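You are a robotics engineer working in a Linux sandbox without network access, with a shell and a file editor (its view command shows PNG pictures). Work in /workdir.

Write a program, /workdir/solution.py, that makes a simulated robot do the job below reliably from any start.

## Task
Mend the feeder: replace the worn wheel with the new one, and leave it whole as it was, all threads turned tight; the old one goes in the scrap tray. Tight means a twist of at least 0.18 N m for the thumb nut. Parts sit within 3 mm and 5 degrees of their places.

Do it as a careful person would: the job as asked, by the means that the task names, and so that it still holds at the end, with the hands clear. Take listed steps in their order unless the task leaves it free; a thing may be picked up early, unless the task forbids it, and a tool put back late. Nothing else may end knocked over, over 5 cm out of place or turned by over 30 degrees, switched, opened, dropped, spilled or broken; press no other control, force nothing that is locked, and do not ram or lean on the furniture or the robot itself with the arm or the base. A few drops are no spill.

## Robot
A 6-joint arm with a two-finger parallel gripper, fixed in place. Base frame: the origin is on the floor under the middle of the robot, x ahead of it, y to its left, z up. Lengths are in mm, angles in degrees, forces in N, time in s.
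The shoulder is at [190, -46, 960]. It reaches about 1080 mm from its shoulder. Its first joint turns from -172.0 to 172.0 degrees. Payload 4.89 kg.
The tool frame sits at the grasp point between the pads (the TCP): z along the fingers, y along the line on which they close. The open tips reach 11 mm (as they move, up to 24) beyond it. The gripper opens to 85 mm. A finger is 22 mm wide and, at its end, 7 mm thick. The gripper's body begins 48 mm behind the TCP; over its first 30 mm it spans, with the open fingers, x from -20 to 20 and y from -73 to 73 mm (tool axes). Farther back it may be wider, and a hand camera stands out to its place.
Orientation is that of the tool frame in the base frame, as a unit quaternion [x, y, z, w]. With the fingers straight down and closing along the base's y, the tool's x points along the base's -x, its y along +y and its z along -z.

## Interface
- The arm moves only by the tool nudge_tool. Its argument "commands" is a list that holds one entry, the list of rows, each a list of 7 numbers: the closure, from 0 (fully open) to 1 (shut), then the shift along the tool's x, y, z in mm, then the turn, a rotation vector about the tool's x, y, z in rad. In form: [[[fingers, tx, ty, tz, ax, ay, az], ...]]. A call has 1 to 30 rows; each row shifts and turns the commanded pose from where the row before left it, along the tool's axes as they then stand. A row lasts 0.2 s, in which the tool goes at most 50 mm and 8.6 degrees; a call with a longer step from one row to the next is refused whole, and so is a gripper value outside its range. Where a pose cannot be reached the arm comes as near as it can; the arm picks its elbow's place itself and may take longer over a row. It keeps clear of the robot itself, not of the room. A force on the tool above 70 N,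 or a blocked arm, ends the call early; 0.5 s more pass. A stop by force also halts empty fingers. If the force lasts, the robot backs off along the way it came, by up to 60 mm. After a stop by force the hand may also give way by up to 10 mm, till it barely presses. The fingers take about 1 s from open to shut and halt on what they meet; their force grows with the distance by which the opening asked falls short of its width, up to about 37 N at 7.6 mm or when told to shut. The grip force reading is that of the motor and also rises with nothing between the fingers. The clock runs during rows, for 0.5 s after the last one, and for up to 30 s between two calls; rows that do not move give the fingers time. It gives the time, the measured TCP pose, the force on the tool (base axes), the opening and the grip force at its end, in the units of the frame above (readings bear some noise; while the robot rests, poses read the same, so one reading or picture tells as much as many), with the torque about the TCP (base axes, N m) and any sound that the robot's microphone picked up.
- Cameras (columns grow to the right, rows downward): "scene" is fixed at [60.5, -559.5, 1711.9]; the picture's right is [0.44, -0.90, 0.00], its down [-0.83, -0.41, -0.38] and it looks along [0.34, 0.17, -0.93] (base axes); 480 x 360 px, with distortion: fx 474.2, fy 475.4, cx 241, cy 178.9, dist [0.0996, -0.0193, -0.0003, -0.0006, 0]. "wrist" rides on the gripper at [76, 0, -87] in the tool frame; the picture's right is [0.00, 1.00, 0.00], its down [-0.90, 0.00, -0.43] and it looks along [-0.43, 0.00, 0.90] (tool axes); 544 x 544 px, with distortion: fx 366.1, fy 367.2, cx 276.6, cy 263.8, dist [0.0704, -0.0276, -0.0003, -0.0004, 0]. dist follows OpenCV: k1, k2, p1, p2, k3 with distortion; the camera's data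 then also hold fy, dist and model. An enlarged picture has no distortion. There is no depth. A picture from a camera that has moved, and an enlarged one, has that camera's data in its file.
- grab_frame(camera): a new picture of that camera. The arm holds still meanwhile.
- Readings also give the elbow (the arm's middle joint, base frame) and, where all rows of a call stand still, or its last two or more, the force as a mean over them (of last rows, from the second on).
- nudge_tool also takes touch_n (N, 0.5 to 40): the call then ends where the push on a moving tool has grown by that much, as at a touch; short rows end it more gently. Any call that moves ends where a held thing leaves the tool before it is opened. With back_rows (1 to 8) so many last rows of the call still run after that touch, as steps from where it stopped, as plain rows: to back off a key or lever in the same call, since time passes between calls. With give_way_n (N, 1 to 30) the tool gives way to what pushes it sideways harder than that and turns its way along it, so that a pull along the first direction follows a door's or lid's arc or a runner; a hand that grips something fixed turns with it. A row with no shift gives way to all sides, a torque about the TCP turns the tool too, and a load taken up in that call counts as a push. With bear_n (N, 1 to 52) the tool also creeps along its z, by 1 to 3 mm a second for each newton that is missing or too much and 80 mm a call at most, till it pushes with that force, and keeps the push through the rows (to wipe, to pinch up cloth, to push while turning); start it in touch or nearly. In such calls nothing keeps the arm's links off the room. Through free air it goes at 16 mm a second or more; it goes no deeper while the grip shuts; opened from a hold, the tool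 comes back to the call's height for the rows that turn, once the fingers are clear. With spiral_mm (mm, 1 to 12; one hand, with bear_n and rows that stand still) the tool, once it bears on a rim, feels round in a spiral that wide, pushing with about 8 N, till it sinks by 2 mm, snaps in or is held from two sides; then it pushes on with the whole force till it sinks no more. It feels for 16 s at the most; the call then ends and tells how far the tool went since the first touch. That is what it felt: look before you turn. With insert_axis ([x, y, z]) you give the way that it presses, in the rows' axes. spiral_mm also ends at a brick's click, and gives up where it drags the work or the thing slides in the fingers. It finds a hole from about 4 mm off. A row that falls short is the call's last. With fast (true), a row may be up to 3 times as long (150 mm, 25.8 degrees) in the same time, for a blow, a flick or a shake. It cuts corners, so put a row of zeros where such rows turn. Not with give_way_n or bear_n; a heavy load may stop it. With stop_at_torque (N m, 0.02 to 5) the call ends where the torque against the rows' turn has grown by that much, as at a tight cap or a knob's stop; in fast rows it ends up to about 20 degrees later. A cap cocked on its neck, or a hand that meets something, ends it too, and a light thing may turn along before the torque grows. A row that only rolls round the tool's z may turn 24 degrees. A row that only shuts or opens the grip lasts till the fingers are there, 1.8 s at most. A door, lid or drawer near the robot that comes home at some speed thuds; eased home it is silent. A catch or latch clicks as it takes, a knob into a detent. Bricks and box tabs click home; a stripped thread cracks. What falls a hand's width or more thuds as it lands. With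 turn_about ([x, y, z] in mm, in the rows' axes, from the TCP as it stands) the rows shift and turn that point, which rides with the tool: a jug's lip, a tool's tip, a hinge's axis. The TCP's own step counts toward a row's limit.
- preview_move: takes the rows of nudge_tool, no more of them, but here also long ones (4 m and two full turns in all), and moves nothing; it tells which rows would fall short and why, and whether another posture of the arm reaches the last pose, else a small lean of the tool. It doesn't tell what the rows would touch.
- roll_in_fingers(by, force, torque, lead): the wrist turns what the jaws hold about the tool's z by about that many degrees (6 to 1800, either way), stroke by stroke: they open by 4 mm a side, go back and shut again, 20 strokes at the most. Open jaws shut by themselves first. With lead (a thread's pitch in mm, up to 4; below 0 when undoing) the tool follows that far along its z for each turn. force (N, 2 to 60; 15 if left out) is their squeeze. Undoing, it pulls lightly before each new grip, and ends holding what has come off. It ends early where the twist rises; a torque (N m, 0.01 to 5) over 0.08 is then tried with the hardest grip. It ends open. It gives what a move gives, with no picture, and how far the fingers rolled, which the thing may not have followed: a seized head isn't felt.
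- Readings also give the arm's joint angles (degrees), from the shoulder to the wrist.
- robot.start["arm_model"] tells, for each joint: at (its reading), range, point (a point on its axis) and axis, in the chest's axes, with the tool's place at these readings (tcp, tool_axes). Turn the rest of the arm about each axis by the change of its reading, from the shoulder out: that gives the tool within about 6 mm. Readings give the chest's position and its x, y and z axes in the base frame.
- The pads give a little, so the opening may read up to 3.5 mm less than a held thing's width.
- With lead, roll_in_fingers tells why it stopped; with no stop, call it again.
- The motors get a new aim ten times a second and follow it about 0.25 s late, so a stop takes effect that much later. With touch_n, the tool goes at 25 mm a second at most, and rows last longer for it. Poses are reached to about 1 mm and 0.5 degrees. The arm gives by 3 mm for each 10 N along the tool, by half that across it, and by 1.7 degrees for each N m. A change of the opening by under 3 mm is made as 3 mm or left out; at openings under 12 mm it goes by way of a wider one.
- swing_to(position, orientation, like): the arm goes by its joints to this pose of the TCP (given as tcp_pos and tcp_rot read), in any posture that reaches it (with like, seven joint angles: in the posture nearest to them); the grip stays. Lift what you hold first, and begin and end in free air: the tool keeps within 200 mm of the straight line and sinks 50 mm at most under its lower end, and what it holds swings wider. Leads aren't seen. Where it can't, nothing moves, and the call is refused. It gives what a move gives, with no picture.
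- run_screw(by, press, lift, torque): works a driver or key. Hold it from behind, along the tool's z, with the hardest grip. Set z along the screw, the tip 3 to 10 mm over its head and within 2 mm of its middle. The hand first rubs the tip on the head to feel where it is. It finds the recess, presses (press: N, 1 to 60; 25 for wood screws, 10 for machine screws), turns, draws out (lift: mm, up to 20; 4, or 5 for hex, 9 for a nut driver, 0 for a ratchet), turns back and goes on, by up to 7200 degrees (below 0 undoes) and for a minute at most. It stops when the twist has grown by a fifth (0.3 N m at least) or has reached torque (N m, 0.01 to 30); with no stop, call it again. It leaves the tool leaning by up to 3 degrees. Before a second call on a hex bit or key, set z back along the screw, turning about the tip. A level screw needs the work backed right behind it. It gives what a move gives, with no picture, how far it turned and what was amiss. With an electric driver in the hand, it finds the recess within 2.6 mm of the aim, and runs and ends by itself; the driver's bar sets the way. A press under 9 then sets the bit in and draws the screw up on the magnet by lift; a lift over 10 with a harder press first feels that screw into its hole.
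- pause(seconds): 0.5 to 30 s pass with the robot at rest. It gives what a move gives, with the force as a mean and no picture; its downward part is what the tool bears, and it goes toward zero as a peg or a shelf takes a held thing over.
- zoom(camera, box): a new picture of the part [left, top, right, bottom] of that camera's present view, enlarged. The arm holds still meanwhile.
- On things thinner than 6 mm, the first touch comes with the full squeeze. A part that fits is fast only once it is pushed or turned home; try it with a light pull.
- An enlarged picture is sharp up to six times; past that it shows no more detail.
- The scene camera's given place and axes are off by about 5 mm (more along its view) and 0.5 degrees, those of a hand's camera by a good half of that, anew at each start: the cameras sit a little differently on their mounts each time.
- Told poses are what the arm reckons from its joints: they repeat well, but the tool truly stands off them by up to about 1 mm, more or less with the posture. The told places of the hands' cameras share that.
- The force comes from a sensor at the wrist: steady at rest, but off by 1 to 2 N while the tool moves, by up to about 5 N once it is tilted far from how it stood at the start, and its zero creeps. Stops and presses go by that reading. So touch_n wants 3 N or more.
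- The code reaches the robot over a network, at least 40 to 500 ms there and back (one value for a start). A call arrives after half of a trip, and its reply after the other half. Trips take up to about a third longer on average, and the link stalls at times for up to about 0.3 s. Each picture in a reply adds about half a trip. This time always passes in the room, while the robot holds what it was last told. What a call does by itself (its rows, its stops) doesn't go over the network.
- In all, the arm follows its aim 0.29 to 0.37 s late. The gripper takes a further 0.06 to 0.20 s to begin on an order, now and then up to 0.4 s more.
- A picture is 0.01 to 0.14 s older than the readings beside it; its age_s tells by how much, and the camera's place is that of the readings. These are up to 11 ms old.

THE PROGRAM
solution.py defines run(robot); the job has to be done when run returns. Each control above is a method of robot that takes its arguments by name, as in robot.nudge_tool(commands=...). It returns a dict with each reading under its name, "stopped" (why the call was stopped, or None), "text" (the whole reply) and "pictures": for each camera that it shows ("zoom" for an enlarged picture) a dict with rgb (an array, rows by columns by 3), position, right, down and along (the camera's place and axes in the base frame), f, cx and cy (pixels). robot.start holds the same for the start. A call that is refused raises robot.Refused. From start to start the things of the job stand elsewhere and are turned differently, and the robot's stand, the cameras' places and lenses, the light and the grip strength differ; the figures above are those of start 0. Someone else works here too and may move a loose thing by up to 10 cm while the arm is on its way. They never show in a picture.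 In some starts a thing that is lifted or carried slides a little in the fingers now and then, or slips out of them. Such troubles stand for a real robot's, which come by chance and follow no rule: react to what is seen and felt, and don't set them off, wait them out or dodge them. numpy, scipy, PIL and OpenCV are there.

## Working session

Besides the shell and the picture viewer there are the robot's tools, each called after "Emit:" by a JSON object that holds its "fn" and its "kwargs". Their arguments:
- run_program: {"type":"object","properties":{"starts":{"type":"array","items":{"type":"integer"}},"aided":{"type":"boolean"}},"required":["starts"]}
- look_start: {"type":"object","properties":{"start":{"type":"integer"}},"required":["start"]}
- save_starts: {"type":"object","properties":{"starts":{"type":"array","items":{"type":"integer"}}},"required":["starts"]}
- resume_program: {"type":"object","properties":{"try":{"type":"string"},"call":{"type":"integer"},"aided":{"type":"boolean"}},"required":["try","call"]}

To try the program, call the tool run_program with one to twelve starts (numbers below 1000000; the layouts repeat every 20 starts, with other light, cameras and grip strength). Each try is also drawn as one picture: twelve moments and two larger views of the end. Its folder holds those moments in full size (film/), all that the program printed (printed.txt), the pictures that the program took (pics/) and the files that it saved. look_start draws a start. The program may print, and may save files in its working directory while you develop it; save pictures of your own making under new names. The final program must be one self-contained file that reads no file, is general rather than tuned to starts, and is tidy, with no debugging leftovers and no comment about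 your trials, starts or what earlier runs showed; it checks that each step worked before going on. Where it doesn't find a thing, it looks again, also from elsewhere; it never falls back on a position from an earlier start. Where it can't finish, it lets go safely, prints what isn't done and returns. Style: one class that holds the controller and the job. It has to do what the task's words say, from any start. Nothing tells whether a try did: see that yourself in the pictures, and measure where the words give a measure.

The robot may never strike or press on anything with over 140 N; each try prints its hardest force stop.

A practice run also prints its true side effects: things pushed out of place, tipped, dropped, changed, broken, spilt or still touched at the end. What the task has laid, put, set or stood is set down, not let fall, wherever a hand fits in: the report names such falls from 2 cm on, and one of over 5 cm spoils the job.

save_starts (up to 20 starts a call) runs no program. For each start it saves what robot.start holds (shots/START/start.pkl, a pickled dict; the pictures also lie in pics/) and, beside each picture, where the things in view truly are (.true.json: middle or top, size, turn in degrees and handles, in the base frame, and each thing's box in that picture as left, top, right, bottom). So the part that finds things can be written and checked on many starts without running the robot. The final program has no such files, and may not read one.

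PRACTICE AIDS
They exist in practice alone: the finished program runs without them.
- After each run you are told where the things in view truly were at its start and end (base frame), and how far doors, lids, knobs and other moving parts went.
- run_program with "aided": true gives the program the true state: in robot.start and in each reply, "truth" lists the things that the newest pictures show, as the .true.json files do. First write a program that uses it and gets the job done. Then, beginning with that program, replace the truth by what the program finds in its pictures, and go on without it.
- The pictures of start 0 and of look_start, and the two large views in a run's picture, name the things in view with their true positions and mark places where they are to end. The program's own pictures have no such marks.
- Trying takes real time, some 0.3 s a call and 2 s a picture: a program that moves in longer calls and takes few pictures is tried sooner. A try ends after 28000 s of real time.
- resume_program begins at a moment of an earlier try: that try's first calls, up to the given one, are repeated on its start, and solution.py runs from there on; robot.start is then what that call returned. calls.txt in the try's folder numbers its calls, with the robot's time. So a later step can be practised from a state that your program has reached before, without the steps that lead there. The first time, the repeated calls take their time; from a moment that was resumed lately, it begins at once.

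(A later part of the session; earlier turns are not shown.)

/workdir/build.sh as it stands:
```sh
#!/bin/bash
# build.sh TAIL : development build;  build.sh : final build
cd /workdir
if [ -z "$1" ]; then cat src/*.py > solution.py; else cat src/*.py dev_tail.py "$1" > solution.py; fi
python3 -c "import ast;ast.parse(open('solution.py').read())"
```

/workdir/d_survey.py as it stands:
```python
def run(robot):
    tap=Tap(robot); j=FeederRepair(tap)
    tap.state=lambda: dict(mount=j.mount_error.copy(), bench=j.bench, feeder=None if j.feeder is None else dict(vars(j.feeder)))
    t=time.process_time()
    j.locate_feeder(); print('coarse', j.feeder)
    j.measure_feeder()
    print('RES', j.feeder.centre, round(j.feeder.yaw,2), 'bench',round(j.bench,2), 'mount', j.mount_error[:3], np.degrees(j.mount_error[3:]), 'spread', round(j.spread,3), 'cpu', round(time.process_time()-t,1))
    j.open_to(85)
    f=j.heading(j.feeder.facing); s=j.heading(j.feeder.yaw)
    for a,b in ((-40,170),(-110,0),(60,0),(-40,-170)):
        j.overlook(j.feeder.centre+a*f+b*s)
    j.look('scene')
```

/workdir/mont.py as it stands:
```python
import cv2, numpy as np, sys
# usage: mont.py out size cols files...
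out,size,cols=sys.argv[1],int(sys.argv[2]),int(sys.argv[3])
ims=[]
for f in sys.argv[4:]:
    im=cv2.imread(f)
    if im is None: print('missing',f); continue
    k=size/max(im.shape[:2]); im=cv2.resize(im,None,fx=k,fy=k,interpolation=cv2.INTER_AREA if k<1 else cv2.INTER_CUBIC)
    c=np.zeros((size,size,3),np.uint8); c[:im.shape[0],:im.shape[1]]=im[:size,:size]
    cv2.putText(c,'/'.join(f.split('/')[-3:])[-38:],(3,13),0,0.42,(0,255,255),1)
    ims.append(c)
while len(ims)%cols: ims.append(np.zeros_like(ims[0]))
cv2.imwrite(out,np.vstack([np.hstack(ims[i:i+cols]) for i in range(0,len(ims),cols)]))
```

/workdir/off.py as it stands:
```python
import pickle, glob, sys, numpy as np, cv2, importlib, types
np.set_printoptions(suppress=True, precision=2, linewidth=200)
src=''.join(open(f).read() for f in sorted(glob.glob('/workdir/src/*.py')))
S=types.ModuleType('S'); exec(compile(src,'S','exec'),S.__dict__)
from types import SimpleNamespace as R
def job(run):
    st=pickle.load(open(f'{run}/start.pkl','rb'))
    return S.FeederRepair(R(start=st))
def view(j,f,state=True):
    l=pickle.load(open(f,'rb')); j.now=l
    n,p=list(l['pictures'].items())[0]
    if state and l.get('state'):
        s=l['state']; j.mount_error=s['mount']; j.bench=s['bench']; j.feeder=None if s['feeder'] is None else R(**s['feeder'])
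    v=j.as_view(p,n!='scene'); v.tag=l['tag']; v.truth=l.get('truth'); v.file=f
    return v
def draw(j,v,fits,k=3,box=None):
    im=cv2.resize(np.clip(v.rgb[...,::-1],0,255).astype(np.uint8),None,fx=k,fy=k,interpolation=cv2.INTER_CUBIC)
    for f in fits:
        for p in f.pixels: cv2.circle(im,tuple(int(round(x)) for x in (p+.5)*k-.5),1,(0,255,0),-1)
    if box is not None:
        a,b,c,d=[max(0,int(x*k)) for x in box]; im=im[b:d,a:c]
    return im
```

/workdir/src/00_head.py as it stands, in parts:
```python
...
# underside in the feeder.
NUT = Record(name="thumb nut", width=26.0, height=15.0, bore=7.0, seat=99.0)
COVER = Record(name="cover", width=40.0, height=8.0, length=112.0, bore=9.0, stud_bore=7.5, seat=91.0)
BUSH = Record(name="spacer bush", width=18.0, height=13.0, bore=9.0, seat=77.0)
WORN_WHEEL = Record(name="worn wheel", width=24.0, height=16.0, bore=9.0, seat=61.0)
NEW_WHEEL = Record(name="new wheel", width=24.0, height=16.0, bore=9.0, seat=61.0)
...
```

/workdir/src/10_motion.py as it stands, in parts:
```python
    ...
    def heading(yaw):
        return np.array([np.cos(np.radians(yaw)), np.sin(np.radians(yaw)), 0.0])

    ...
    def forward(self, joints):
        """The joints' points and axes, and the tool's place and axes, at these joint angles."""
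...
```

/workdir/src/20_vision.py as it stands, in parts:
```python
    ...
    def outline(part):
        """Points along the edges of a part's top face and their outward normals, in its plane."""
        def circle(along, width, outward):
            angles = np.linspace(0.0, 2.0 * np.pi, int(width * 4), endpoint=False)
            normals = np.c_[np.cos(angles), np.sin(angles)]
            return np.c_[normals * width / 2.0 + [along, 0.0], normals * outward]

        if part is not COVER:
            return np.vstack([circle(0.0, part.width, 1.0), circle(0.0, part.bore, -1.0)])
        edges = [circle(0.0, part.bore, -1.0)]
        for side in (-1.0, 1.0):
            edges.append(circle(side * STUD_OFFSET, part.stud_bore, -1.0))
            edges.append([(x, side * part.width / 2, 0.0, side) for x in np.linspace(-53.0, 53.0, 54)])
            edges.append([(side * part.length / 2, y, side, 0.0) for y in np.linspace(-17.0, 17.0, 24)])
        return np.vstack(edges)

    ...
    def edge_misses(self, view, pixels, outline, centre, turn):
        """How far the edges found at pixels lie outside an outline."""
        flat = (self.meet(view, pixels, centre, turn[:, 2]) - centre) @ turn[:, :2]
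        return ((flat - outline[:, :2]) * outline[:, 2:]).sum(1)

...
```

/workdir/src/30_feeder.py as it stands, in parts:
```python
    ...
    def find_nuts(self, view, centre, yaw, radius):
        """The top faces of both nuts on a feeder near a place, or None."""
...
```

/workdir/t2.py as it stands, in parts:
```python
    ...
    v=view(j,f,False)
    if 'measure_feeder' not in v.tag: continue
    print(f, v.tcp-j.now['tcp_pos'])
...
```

View /workdir/m.png

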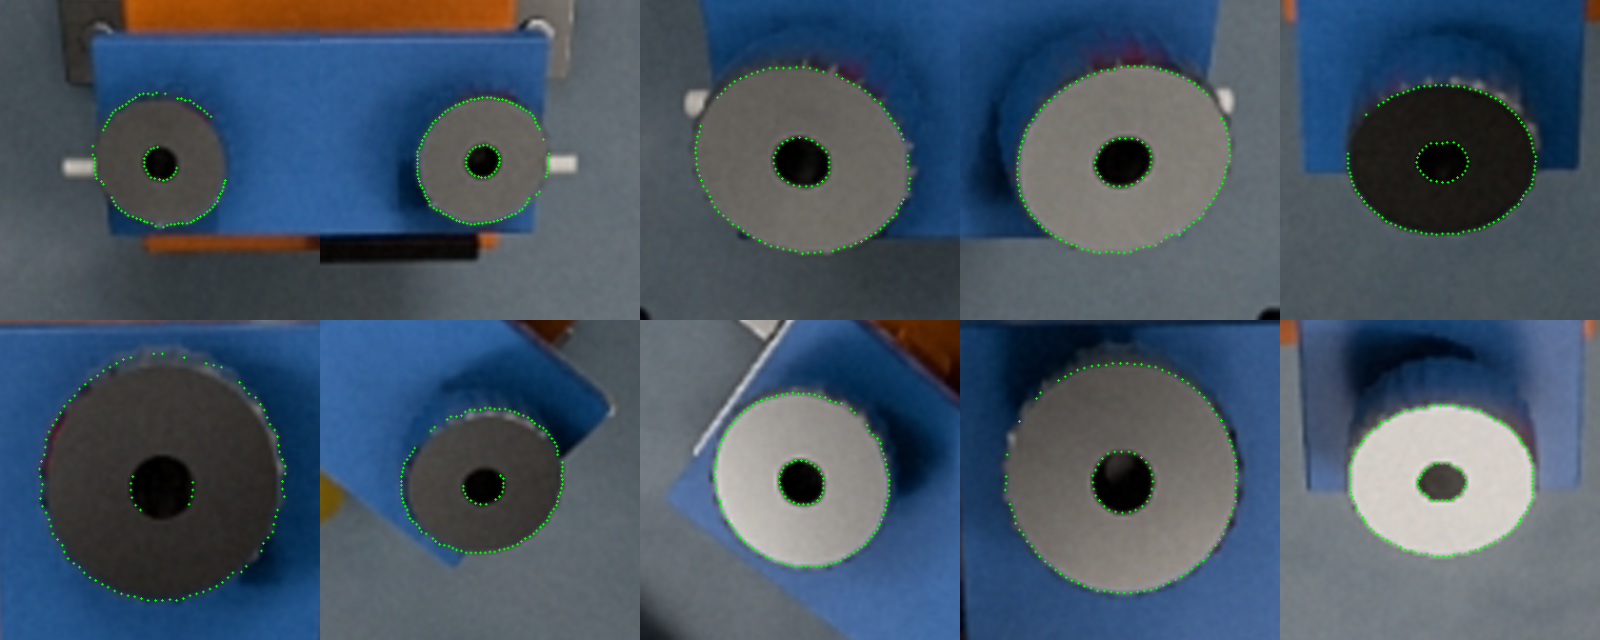

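```bash
cd /workdir; cat > t3.py <<'E'
from off import *
from scipy.spatial.transform import Rotation as Ro
run=sys.argv[1]
j=job(run); fs=[run+'/start.pkl']+sorted(glob.glob(run+'/v*.pkl'))
R0=None
for f in fs:
    l=pickle.load(open(f,'rb'))
    if 'wrist' not in l['pictures']: continue
    p=l['pictures']['wrist']; T=Ro.from_quat(l['tcp_rot']).as_matrix(); A=np.array([p['right'],p['down'],p['along']]).T
    M=T.T@A
    if R0 is None: R0=M
    _,_,tcp,Tf=j.forward(np.array(l['joint angles']))
    print(f[-8:], T.T@(p['position']-l['tcp_pos']), np.degrees(Ro.from_matrix(M@R0.T).as_rotvec()), '| fk', tcp-l['tcp_pos'], np.degrees(Ro.from_matrix(Tf@T.T).as_rotvec()), 'tilt',np.degrees(T[:2,2]), p['age_s'])
E
python3 t3.py runs/012_start1
```

```text
tart.pkl [ 75.8  -0.8 -87.4] [0. 0. 0.] | fk [ 0.26 -0.12 -0.15] [-0.08  0.07  0.01] tilt [0. 0.] 0.023
v004.pkl [ 76.6   -1.22 -86.96] [-0.01 -0.16 -0.02] | fk [-0.57  0.18 -0.31] [0.05 0.   0.1 ] tilt [-0.4   0.12] 0.027
v008.pkl [ 77.35  -0.45 -87.18] [ 0.06 -0.22  0.03] | fk [-0.19 -0.06  0.25] [ 0.07 -0.03  0.01] tilt [-0.   -0.16] 0.023
v011.pkl [ 77.45  -0.15 -86.98] [ 0.05 -0.21  0.03] | fk [-0.6  -0.06 -0.35] [ 0.07 -0.03  0.01] tilt [-0.   -0.16] 0.028
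v014.pkl [ 75.9   -0.86 -87.2 ] [-0.09  0.02 -0.06] | fk [ 0.03  0.2  -0.05] [0.1  0.06 0.06] tilt [-0.   -0.23] 0.024
v017.pkl [ 75.35  -0.37 -87.29] [0.03 0.02 0.01] | fk [-0.17  0.42  0.17] [0.03 0.03 0.06] tilt [0.35 0.21] 0.028
v021.pkl [ 76.48   0.69 -87.56] [ 0.15 -0.01 -0.04] | fk [0.23 0.2  0.47] [ 0.02 -0.11  0.06] tilt [-0.34  0.  ] 0.031
v030.pkl [ 76.49  -0.72 -87.2 ] [-0.02 -0.11  0.01] | fk [ 0.56  0.08 -0.05] [ 0.03 -0.03 -0.12] tilt [-0.13 -0.3 ] 0.038
v032.pkl [ 76.32  -0.63 -86.9 ] [ 0.09 -0.13  0.05] | fk [ 0.08 -0.22  0.22] [-0.07 -0.14 -0.09] tilt [-0.22 -0.05] 0.036
v034.pkl [ 76.65  -0.94 -87.5 ] [-0.05 -0.08 -0.04] | fk [-0.4   0.32 -0.29] [-0.01  0.08  0.12] tilt [ 0.08 -0.22] 0.015
v036.pkl [ 76.19  -0.95 -86.79] [ 0.01 -0.06  0.01] | fk [-0.08  0.28  0.68] [-0.01 -0.04  0.02] tilt [-0.36  0.04] 0.013
```

```bash
cd /workdir; cat > t3.py <<'E'
from off import *
from scipy.spatial.transform import Rotation as Ro
run=sys.argv[1]
j=job(run); fs=[run+'/start.pkl']+sorted(glob.glob(run+'/v*.pkl'))
R0=None; A_=[];b=[];c=[];J=[]
for f in fs:
    l=pickle.load(open(f,'rb'))
    if 'wrist' not in l['pictures']: continue
    p=l['pictures']['wrist']; T=Ro.from_quat(l['tcp_rot']).as_matrix(); A=np.array([p['right'],p['down'],p['along']]).T
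    M=T.T@A
    if R0 is None: R0=M
    A_.append(np.c_[T,np.eye(3)]); b.append(p['position']-l['tcp_pos']); c.append(T@np.degrees(Ro.from_matrix(M@R0.T).as_rotvec())); J.append(l['joint angles'])
A_=np.vstack(A_)
for y in (b,c):
    y=np.concatenate(y); x=np.linalg.lstsq(np.vstack([A_,np.diag([0,0,0,0,0,1.])]),np.r_[y,np.zeros(6)],rcond=None)[0]; print(x); print(np.c_[(y-A_@x).reshape(-1,3),J])
E
python3 t3.py runs/012_start1; cat runs/012_start1/calls.txt | head -12; ls runs/012_start1/pics | head; cat runs/012_start1/pics/*008*.json | head -40
```

```text
[ 76.27   0.02 -87.18   0.34  -0.9   -0.  ]
[[   0.14    0.08    0.22   51.6    -5.1     0.    105.7   100.5    90.     51.6 ]
 [   0.1    -0.3    -0.22   22.3    17.2     0.     79.2    96.1    89.7   -12.6 ]
 [   0.12   -0.18    0.01   21.9    18.6     0.     85.6   104.2    90.1   -67.7 ]
 [  -0.18   -0.28   -0.19   21.9    24.4     0.     95.6   120.     90.1   -67.7 ]
 [   0.03    0.03    0.02   21.8    24.2     0.     95.2   119.3    90.1    22.2 ]
 [  -0.04   -0.06    0.11   21.8    20.9     0.     91.8   113.1    89.9    71.8 ]
 [  -0.13    0.23    0.38   21.8    24.1     0.     95.    118.9    89.9  -157.8 ]
 [  -0.01    0.21    0.03   25.5    -4.6     0.    103.5    98.7    90.2   -16.1 ]
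 [  -0.11    0.3    -0.28   11.7     9.6     0.     88.8    98.3    90.1   -13.5 ]
 [  -0.04   -0.09    0.32   27.1    22.3     0.     72.3    94.5    90.2   -11.3 ]
 [   0.13    0.06   -0.39   14.2    37.1     0.     49.4    86.2    89.9   -10.3 ]]
[ 0.08 -0.05 -0.    0.11  0.01 -0.  ]
[[  -0.03    0.04   -0.     51.6    -5.1     0.    105.7   100.5    90.     51.6 ]
 [   0.03   -0.05    0.02   22.3    17.2     0.     79.2    96.1    89.7   -12.6 ]
 [   0.06    0.     -0.03   21.9    18.6     0.     85.6   104.2    90.1   -67.7 ]
 [   0.05    0.02   -0.03   21.9    24.4     0.     95.6   120.     90.1   -67.7 ]
 [   0.06    0.06    0.06   21.8    24.2     0.     95.2   119.3    90.1    22.2 ]
 [  -0.02   -0.01   -0.01   21.8    20.9     0.     91.8   113.1    89.9    71.8 ]
 [  -0.04   -0.06    0.04   21.8    24.1     0.     95.    118.9    89.9  -157.8 ]
 [   0.01    0.02   -0.01   25.5    -4.6     0.    103.5    98.7    90.2   -16.1 ]
 [  -0.09   -0.08   -0.05   11.7     9.6     0.     88.8    98.3    90.1   -13.5 ]
 [   0.01    0.05    0.03   27.1    22.3     0.     72.3    94.5    90.2   -11.3 ]
 [  -0.04    0.01   -0.01   14.2    37.1     0.     49.4    86.2    89.9   -10.3 ]]
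1 0.9 s nudge_tool
2 1.0 s grab_frame
3 3.6 s nudge_tool
4 3.6 s grab_frame
5 5.0 s nudge_tool
6 7.3 s nudge_tool
7 8.2 s nudge_tool
8 8.2 s grab_frame
9 9.8 s nudge_tool
10 10.7 s nudge_tool
11 10.8 s grab_frame
12 14.5 s nudge_tool
000_scene.json
000_scene.png
000_wrist.json
000_wrist.png
002_scene.json
002_scene.png
004_wrist.json
004_wrist.png
009_wrist.json
009_wrist.pngcat: 'runs/012_start1/pics/*008*.json': No such file or directory
```

```bash
cd /workdir; python3 - <<'E'
p='src/00_head.py'; s=open(p).read()
s=s.replace('width=26.0, height=15.0, bore=7.0','width=26.0, height=15.0, face=24.8, bore=6.6')
s=s.replace('width=18.0, height=13.0,','width=18.0, height=13.0, face=18.0,').replace('width=24.0, height=16.0,','width=24.0, height=16.0, face=24.0,')
open(p,'w').write(s)
p='src/20_vision.py'; s=open(p).read()
s=s.replace("circle(0.0, part.width, 1.0)","circle(0.0, part.face, 1.0)")
open(p,'w').write(s)
E
./build.sh d_survey.py
```

```text
(no output)
```

Emit:
{"fn": "run_program", "kwargs": {"starts": [2,4,7,8,10,11,15,17]}}

```text
start 2: the program ran to its end; ended at 52 s after 37 calls; force stops 0; side effects: none; picture: runs/013_start2/film.png
truly, at the start (base frame, mm): new wheel middle [529.0, -624.0, 748.0], turned 140.0 degrees; spacer bush middle [405.0, -580.0, 824.0], turned -90.0 degrees; feeder cover middle [405.0, -580.0, 835.0], turned -90.0 degrees; thumb nut middle [405.0, -538.0, 846.0], turned -90.0 degrees; thumb nut middle [405.0, -622.0, 846.0], turned -90.0 degrees; worn wheel middle [405.0, -580.0, 809.0], turned -90.0 degrees; scrap tray top [407.0, -372.0, 744.0], turned -120.0 degrees
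truly, at the end (base frame, mm): new wheel middle [529.0, -624.0, 748.0], turned 140.0 degrees; feeder cover middle [405.0, -580.0, 835.0], turned -90.0 degrees; thumb nut middle [405.0, -538.0, 846.0], turned -90.0 degrees; thumb nut middle [405.0, -622.0, 846.0], turned -90.0 degrees; scrap tray top [407.0, -372.0, 744.0], turned -120.0 degrees
coarse namespace(centre=array([ 407.89, -579.51,  854.  ]), yaw=np.float64(91.14208272170765), facing=np.float64(1.1420827217076521))
RES [ 405.22 -578.37  853.9 ] 90.32 bench 739.9 mount [ 3.04 -2.76 -0.26] [-0.1  -0.03  0.04] spread 0.282 cpu 2.1

start 4: the program ran to its end; ended at 55 s after 37 calls; force stops 0; side effects: none; picture: runs/013_start4/film.png
truly, at the start (base frame, mm): new wheel middle [594.0, 436.0, 748.0], turned -38.0 degrees; feeder cover middle [630.0, 355.0, 835.0], turned 0.0 degrees; thumb nut middle [588.0, 355.0, 846.0], turned 0.0 degrees; thumb nut middle [672.0, 355.0, 846.0], turned 0.0 degrees; worn wheel middle [630.0, 355.0, 809.0], turned 0.0 degrees; scrap tray top [460.0, 310.0, 744.0], turned 134.0 degrees; scrap tray middle [460.0, 310.0, 752.0], turned 134.0 degrees; yellow plug middle [173.0, 233.0, 747.0], turned -90.0 degrees
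truly, at the end (base frame, mm): new wheel middle [594.0, 436.0, 748.0], turned -38.0 degrees; feeder cover middle [630.0, 355.0, 835.0], turned 0.0 degrees; thumb nut middle [588.0, 355.0, 846.0], turned 0.0 degrees; thumb nut middle [672.0, 355.0, 846.0], turned 0.0 degrees; worn wheel middle [630.0, 355.0, 809.0], turned 0.0 degrees; scrap tray top [460.0, 310.0, 744.0], turned 134.0 degrees; feeder leaflet middle [665.0, 641.0, 873.0], turned 18.0 degrees
coarse namespace(centre=array([627.07, 351.46, 854.  ]), yaw=np.float64(179.5639862519152), facing=np.float64(89.5639862519152))
RES [629.59 354.6  854.3 ] 179.9 bench 740.3 mount [-3.12  0.95  9.11] [-0.2   0.16 -0.04] spread 0.275 cpu 2.8

start 7: the program ran to its end; ended at 66 s after 37 calls; force stops 0; side effects: none; picture: runs/013_start7/film.png
truly, at the start (base frame, mm): new wheel middle [542.0, -765.0, 748.0], turned -54.0 degrees; feeder cover middle [455.0, -730.0, 835.0], turned -90.0 degrees; thumb nut middle [455.0, -688.0, 846.0], turned -90.0 degrees; thumb nut middle [455.0, -772.0, 846.0], turned -90.0 degrees; scrap tray top [412.0, -539.0, 744.0], turned -108.0 degrees
truly, at the end (base frame, mm): new wheel middle [542.0, -765.0, 748.0], turned -54.0 degrees; feeder cover middle [455.0, -730.0, 835.0], turned -90.0 degrees; thumb nut middle [455.0, -688.0, 846.0], turned -90.0 degrees; thumb nut middle [455.0, -772.0, 846.0], turned -90.0 degrees; scrap tray top [412.0, -539.0, 744.0], turned -108.0 degrees; scrap tray middle [412.0, -539.0, 752.0], turned -108.0 degrees; feeder leaflet middle [744.0, -776.0, 873.0], turned -79.0 degrees
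coarse namespace(centre=array([ 455.42, -729.37,  854.  ]), yaw=np.float64(91.24198048041809), facing=np.float64(1.2419804804180785))
RES [ 455.62 -730.29  853.9 ] 90.01 bench 739.9 mount [-0.23 -0.79  1.88] [ 0.03 -0.11 -0.  ] spread 0.295 cpu 2.7

start 8: the program ran to its end; ended at 58 s after 37 calls; force stops 0; side effects: none; picture: runs/013_start8/film.png
truly, at the start (base frame, mm): new wheel middle [504.0, -861.0, 748.0], turned 145.0 degrees; feeder cover middle [405.0, -680.0, 835.0], turned -90.0 degrees; thumb nut middle [405.0, -638.0, 846.0], turned -90.0 degrees; thumb nut middle [405.0, -722.0, 846.0], turned -90.0 degrees; scrap tray top [484.0, -584.0, 744.0], turned 104.0 degrees; wiring chart middle [734.0, 50.0, 873.0], turned -90.0 degrees; insulating tape middle [795.0, -320.0, 749.0], turned 90.0 degrees
truly, at the end (base frame, mm): new wheel middle [504.0, -861.0, 748.0], turned 145.0 degrees; feeder cover middle [405.0, -680.0, 835.0], turned -90.0 degrees; thumb nut middle [405.0, -638.0, 846.0], turned -90.0 degrees; thumb nut middle [405.0, -722.0, 846.0], turned -90.0 degrees; scrap tray top [484.0, -584.0, 744.0], turned 104.0 degrees; scrap tray middle [484.0, -584.0, 752.0], turned 104.0 degrees
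coarse namespace(centre=array([ 403.03, -678.07,  854.  ]), yaw=np.float64(89.82132399289942), facing=np.float64(-0.1786760071005915))
RES [ 404.06 -680.41  853.3 ] 89.67 bench 739.3 mount [-0.65 -0.22  1.28] [ 0.06 -0.22 -0.01] spread 0.273 cpu 2.2

start 10: the program ran to its end; ended at 58 s after 37 calls; force stops 0; side effects: none; picture: runs/013_start10/film.png
truly, at the start (base frame, mm): new wheel middle [515.0, -849.0, 748.0], turned -38.0 degrees; feeder cover middle [505.0, -580.0, 835.0], turned -90.0 degrees; thumb nut middle [505.0, -538.0, 846.0], turned -90.0 degrees; thumb nut middle [505.0, -622.0, 846.0], turned -90.0 degrees; scrap tray top [381.0, -599.0, 744.0], turned 19.0 degrees; scrap tray middle [381.0, -599.0, 752.0], turned 19.0 degrees; yellow plug middle [383.0, -123.0, 747.0], turned -180.0 degrees
truly, at the end (base frame, mm): new wheel middle [515.0, -849.0, 748.0], turned -38.0 degrees; feeder cover middle [505.0, -580.0, 835.0], turned -90.0 degrees; thumb nut middle [505.0, -622.0, 846.0], turned -90.0 degrees; scrap tray middle [381.0, -599.0, 752.0], turned 19.0 degrees; feeder leaflet middle [764.0, -573.0, 873.0], turned -79.0 degrees
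coarse namespace(centre=array([ 504.36, -579.85,  854.  ]), yaw=np.float64(88.68493066005935), facing=np.float64(-1.3150693399406634))
RES [ 505.55 -580.19  853.4 ] 90.03 bench 739.4 mount [1.44 0.24 4.33] [-0.25 -0.08  0.  ] spread 0.299 cpu 2.4

start 11: the program ran to its end; ended at 63 s after 37 calls; force stops 0; side effects: none; picture: runs/013_start11/film.png
truly, at the start (base frame, mm): new wheel middle [585.0, -579.0, 748.0], turned 169.0 degrees; feeder cover middle [505.0, -580.0, 835.0], turned -90.0 degrees; thumb nut middle [505.0, -538.0, 846.0], turned -90.0 degrees; thumb nut middle [505.0, -622.0, 846.0], turned -90.0 degrees; scrap tray top [453.0, -434.0, 744.0], turned -171.0 degrees; blue plug middle [445.0, -55.0, 746.0], turned 180.0 degrees; yellow plug middle [383.0, -123.0, 747.0], turned 180.0 degrees; wiring chart middle [834.0, 150.0, 873.0], turned -90.0 degrees
truly, at the end (base frame, mm): new wheel middle [585.0, -579.0, 748.0], turned 169.0 degrees; feeder cover middle [505.0, -580.0, 835.0], turned -90.0 degrees; thumb nut middle [505.0, -538.0, 846.0], turned -90.0 degrees; thumb nut middle [505.0, -622.0, 846.0], turned -90.0 degrees; scrap tray top [453.0, -434.0, 744.0], turned -171.0 degrees; feeder leaflet middle [739.0, -573.0, 873.0], turned -94.0 degrees; scrap tray middle [453.0, -434.0, 752.0], turned -171.0 degrees
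coarse namespace(centre=array([ 503.82, -578.57,  854.  ]), yaw=np.float64(90.74739688746541), facing=np.float64(0.7473968874654133))
RES [ 504.49 -580.79  853.9 ] 89.71 bench 739.9 mount [-0.31 -0.06 -0.98] [0.12 0.   0.02] spread 0.198 cpu 2.4

start 15: the program ran to its end; ended at 67 s after 37 calls; force stops 0; side effects: none; picture: runs/013_start15/film.png
truly, at the start (base frame, mm): new wheel middle [312.0, -587.0, 748.0], turned -49.0 degrees; spacer bush middle [455.0, -580.0, 824.0], turned -90.0 degrees; feeder cover middle [455.0, -580.0, 835.0], turned -90.0 degrees; thumb nut middle [455.0, -538.0, 846.0], turned -90.0 degrees; thumb nut middle [455.0, -622.0, 846.0], turned -90.0 degrees; worn wheel middle [455.0, -580.0, 809.0], turned -90.0 degrees; scrap tray top [526.0, -366.0, 744.0], turned -87.0 degrees; yellow plug middle [333.0, -123.0, 747.0], turned -180.0 degrees; blue plug middle [395.0, -54.0, 746.0], turned -180.0 degrees; scrap tray middle [526.0, -366.0, 752.0], turned -87.0 degrees
truly, at the end (base frame, mm): new wheel middle [312.0, -587.0, 748.0], turned -49.0 degrees; spacer bush middle [455.0, -580.0, 824.0], turned -90.0 degrees; feeder cover middle [455.0, -580.0, 835.0], turned -90.0 degrees; thumb nut middle [455.0, -538.0, 846.0], turned -90.0 degrees; thumb nut middle [455.0, -622.0, 846.0], turned -90.0 degrees; worn wheel middle [455.0, -580.0, 809.0], turned -90.0 degrees; scrap tray top [526.0, -366.0, 744.0], turned -87.0 degrees
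coarse namespace(centre=array([ 455.87, -579.84,  854.  ]), yaw=np.float64(90.30515324915976), facing=np.float64(0.3051532491597584))
RES [ 456.32 -579.63  854.2 ] 89.65 bench 740.2 mount [ 1.46  0.54 -4.36] [-0.    0.04  0.01] spread 0.245 cpu 2.5

start 17: the program ran to its end; ended at 56 s after 37 calls; force stops 0; side effects: none; picture: runs/013_start17/film.png
truly, at the start (base frame, mm): new wheel middle [459.0, -825.0, 748.0], turned 40.0 degrees; spacer bush middle [505.0, -630.0, 824.0], turned -90.0 degrees; feeder cover middle [505.0, -630.0, 835.0], turned -90.0 degrees; thumb nut middle [505.0, -588.0, 846.0], turned -90.0 degrees; thumb nut middle [505.0, -672.0, 846.0], turned -90.0 degrees; worn wheel middle [505.0, -630.0, 809.0], turned -90.0 degrees; scrap tray top [468.0, -494.0, 744.0], turned -171.0 degrees; yellow plug middle [383.0, -173.0, 747.0], turned -180.0 degrees; blue plug middle [445.0, -104.0, 746.0], turned -180.0 degrees; scrap tray middle [468.0, -494.0, 752.0], turned -171.0 degrees
truly, at the end (base frame, mm): new wheel middle [459.0, -825.0, 748.0], turned 40.0 degrees; spacer bush middle [505.0, -630.0, 824.0], turned -90.0 degrees; feeder cover middle [505.0, -630.0, 835.0], turned -90.0 degrees; thumb nut middle [505.0, -588.0, 846.0], turned -90.0 degrees; thumb nut middle [505.0, -672.0, 846.0], turned -90.0 degrees; worn wheel middle [505.0, -630.0, 809.0], turned -90.0 degrees; scrap tray top [468.0, -494.0, 744.0], turned -171.0 degrees; feeder leaflet middle [729.0, -567.0, 873.0], turned -78.0 degrees; scrap tray middle [468.0, -494.0, 752.0], turned -171.0 degrees
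coarse namespace(centre=array([ 506.69, -628.32,  854.  ]), yaw=np.float64(89.49870476606019), facing=np.float64(-0.5012952339398282))
RES [ 505.51 -628.48  854.3 ] 89.63 bench 740.3 mount [ 2.56 -0.35 -2.18] [ 0.1  -0.1   0.01] spread 0.301 cpu 2.7
```

```bash
cd /workdir; cat > t4.py <<'E'
from off import *
from scipy.spatial.transform import Rotation as Ro
from scipy.optimize import least_squares
TR={1:(580,355),2:(405,-580),4:(630,355),7:(455,-730),8:(405,-680),10:(505,-580),11:(505,-580),15:(455,-580),17:(505,-630)}
for run in sorted(glob.glob('runs/01[23]_*')):
    n=int(run.split('start')[1])
    j=job(run); fs=sorted(glob.glob(run+'/v*.pkl'))
    view(j,fs[-1]); m=j.mount_error.copy(); fe=j.feeder
    D=[]
    for f in fs:
        v=view(j,f,False)
        if 'measure_feeder' not in v.tag: continue
        v.ttcp=np.array(j.now['tcp_pos']); v.ttool=Ro.from_quat(j.now['tcp_rot']).as_matrix()
        v.p0=v.place.copy(); v.a0=v.axes.copy(); v.t0=v.tool.copy(); v.rel=v.tool.T@(v.place-v.tcp)
        fits=j.find_nuts(v,fe.centre,fe.yaw,22)
        for side,ft in zip((-1,1),fits): D.append((v,side,ft))
    print(n, len(D))
    for mode in 'abc':
        for v,_,_ in D:
            v.place,v.axes,v.tool=v.p0,v.a0,v.t0
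            if mode=='c': v.axes=v.ttool@v.t0.T@v.a0; v.tool=v.ttool
            if mode!='a': v.place=v.ttcp+v.tool@v.rel
        sl=np.r_[[6.]*3,[.007]*3,30,30,.01,10]
        def res(x,show=False):
            j.mount_error=x[:6]; out=[]
            for v,side,ft in D:
                sel=np.hypot(*ft.outline[:,:2].T)<8
                c=fe.centre+x[6:9]+side*42*j.heading(fe.yaw+x[9])
                mi=j.edge_misses(v,ft.pixels[sel],ft.outline[sel],c,np.eye(3))
                if sel.sum()>14: out.append(np.linalg.lstsq(np.c_[ft.outline[sel,2:],np.ones(sel.sum())],mi,rcond=None)[0])
            out=np.array(out)
            if show: return out
            return np.r_[out[:,:2].ravel()/.2,x/sl]
        x=least_squares(res,np.r_[m,0,0,0,0],x_scale=sl).x; o=res(x,True)
        print('   ',mode,len(o),'rms',round(np.sqrt((o[:,:2]**2).mean()),2),'max',round(abs(o[:,:2]).max(),2),'dr',round(o[:,2].mean(),2),'err',fe.centre[:2]+x[6:8]-TR[n],'yaw',round((fe.yaw+x[9]+45)%90-45,2),'mount',x[:3],np.degrees(x[3:6]))
E
python3 t4.py
```

```text
1 10
    a 10 rms 0.06 max 0.14 dr 0.08 err [ 0.15 -0.77] yaw -0.12 mount [ 1.12 -0.98 -0.71] [-0.57 -0.19  0.01]
    b 10 rms 0.11 max 0.2 dr 0.08 err [-0.07 -0.04] yaw -0.07 mount [ 1.67  0.08 -0.57] [-0.44 -0.24 -0.01]
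    c 10 rms 0.08 max 0.16 dr 0.09 err [-0.04 -0.23] yaw -0.09 mount [ 2.04  0.29 -0.21] [-0.32 -0.39 -0.  ]
10 10
    a 8 rms 0.07 max 0.14 dr 0.13 err [ 0.49 -0.27] yaw -0.01 mount [1.74 0.26 4.41] [-0.22 -0.14  0.01]
    b 8 rms 0.06 max 0.11 dr 0.13 err [0.04 0.29] yaw 0.06 mount [1.99 0.68 4.26] [-0.21 -0.04 -0.02]
    c 8 rms 0.07 max 0.14 dr 0.13 err [0.14 0.35] yaw 0.08 mount [1.82 1.04 4.13] [-0.1   0.   -0.03]
11 10
    a 10 rms 0.05 max 0.11 dr 0.04 err [-0.54 -0.79] yaw -0.25 mount [-0.46 -0.09 -0.65] [0.13 0.01 0.01]
    b 10 rms 0.06 max 0.11 dr 0.04 err [-0.16 -0.13] yaw -0.22 mount [-0.53  0.56 -0.48] [ 0.18 -0.04 -0.01]
    c 10 rms 0.06 max 0.14 dr 0.04 err [-0.15 -0.22] yaw -0.23 mount [-0.35  0.63 -0.34] [ 0.24 -0.12 -0.01]
15 10
    a 9 rms 0.1 max 0.21 dr 0.11 err [1.29 0.37] yaw -0.34 mount [ 1.42  0.47 -4.33] [-0.02  0.06  0.  ]
    b 9 rms 0.1 max 0.18 dr 0.11 err [0.39 0.15] yaw -0.29 mount [ 2.81  0.89 -4.57] [ 0.09 -0.03 -0.02]
    c 9 rms 0.06 max 0.11 dr 0.11 err [0.47 0.1 ] yaw -0.33 mount [ 2.76  0.81 -4.55] [ 0.1  -0.01 -0.01]
17 10
    a 8 rms 0.03 max 0.06 dr 0.24 err [0.4  1.43] yaw -0.26 mount [ 2.51 -0.09 -2.15] [ 0.2  -0.06  0.  ]
    b 8 rms 0.04 max 0.08 dr 0.24 err [0.3  0.47] yaw -0.32 mount [ 2.7  -1.47 -2.44] [ 0.11 -0.03  0.01]
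    c 8 rms 0.06 max 0.13 dr 0.24 err [0.37 0.44] yaw -0.25 mount [ 2.66 -1.27 -2.33] [ 0.17 -0.06  0.01]
2 10
    a 9 rms 0.05 max 0.1 dr 0.04 err [0.17 1.55] yaw 0.36 mount [ 3.21 -2.7  -0.26] [-0.05 -0.05  0.02]
    b 9 rms 0.11 max 0.23 dr 0.04 err [0.48 0.53] yaw 0.35 mount [ 3.05 -3.8  -0.57] [-0.1  -0.11  0.02]
    c 9 rms 0.13 max 0.28 dr 0.04 err [0.57 0.48] yaw 0.38 mount [ 2.96 -3.7  -0.69] [-0.05 -0.08  0.01]
4 10
    a 9 rms 0.1 max 0.23 dr 0.23 err [-0.45 -0.42] yaw -0.12 mount [-3.27  1.08  9.31] [-0.15  0.18 -0.02]
    b 9 rms 0.07 max 0.11 dr 0.23 err [0.34 0.06] yaw -0.15 mount [-3.67  1.37  9.53] [-0.15  0.06 -0.  ]
    c 9 rms 0.08 max 0.19 dr 0.23 err [0.29 0.01] yaw -0.12 mount [-3.76  1.38  9.5 ] [-0.15  0.12  0.  ]
7 10
    a 8 rms 0.09 max 0.2 dr 0.12 err [ 0.54 -0.36] yaw -0.02 mount [-0.22 -0.65  1.98] [ 0.1 -0.1  0. ]
    b 8 rms 0.09 max 0.16 dr 0.12 err [0.31 0.31] yaw 0.04 mount [ 0.14 -0.05  1.71] [ 0.12 -0.07  0.  ]
    c 8 rms 0.1 max 0.17 dr 0.12 err [0.39 0.36] yaw 0.03 mount [ 0.01 -0.23  1.71] [ 0.04 -0.04 -0.01]
8 10
    a 9 rms 0.11 max 0.32 dr 0.07 err [-0.94 -0.47] yaw -0.25 mount [-0.55 -0.29  1.19] [ 0.05 -0.21 -0.01]
    b 9 rms 0.05 max 0.11 dr 0.07 err [-0.28 -0.34] yaw -0.22 mount [-1.61 -0.06  1.05] [ 0.11 -0.1   0.01]
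    c 9 rms 0.04 max 0.1 dr 0.07 err [-0.35 -0.46] yaw -0.24 mount [-1.29 -0.05  1.26] [ 0.12 -0.2   0.01]
```

```bash
cd /workdir; python3 mont.py m.png 400 4 runs/013_start*/v032.png runs/013_start*/v034.png
```

```text
(no output)
```

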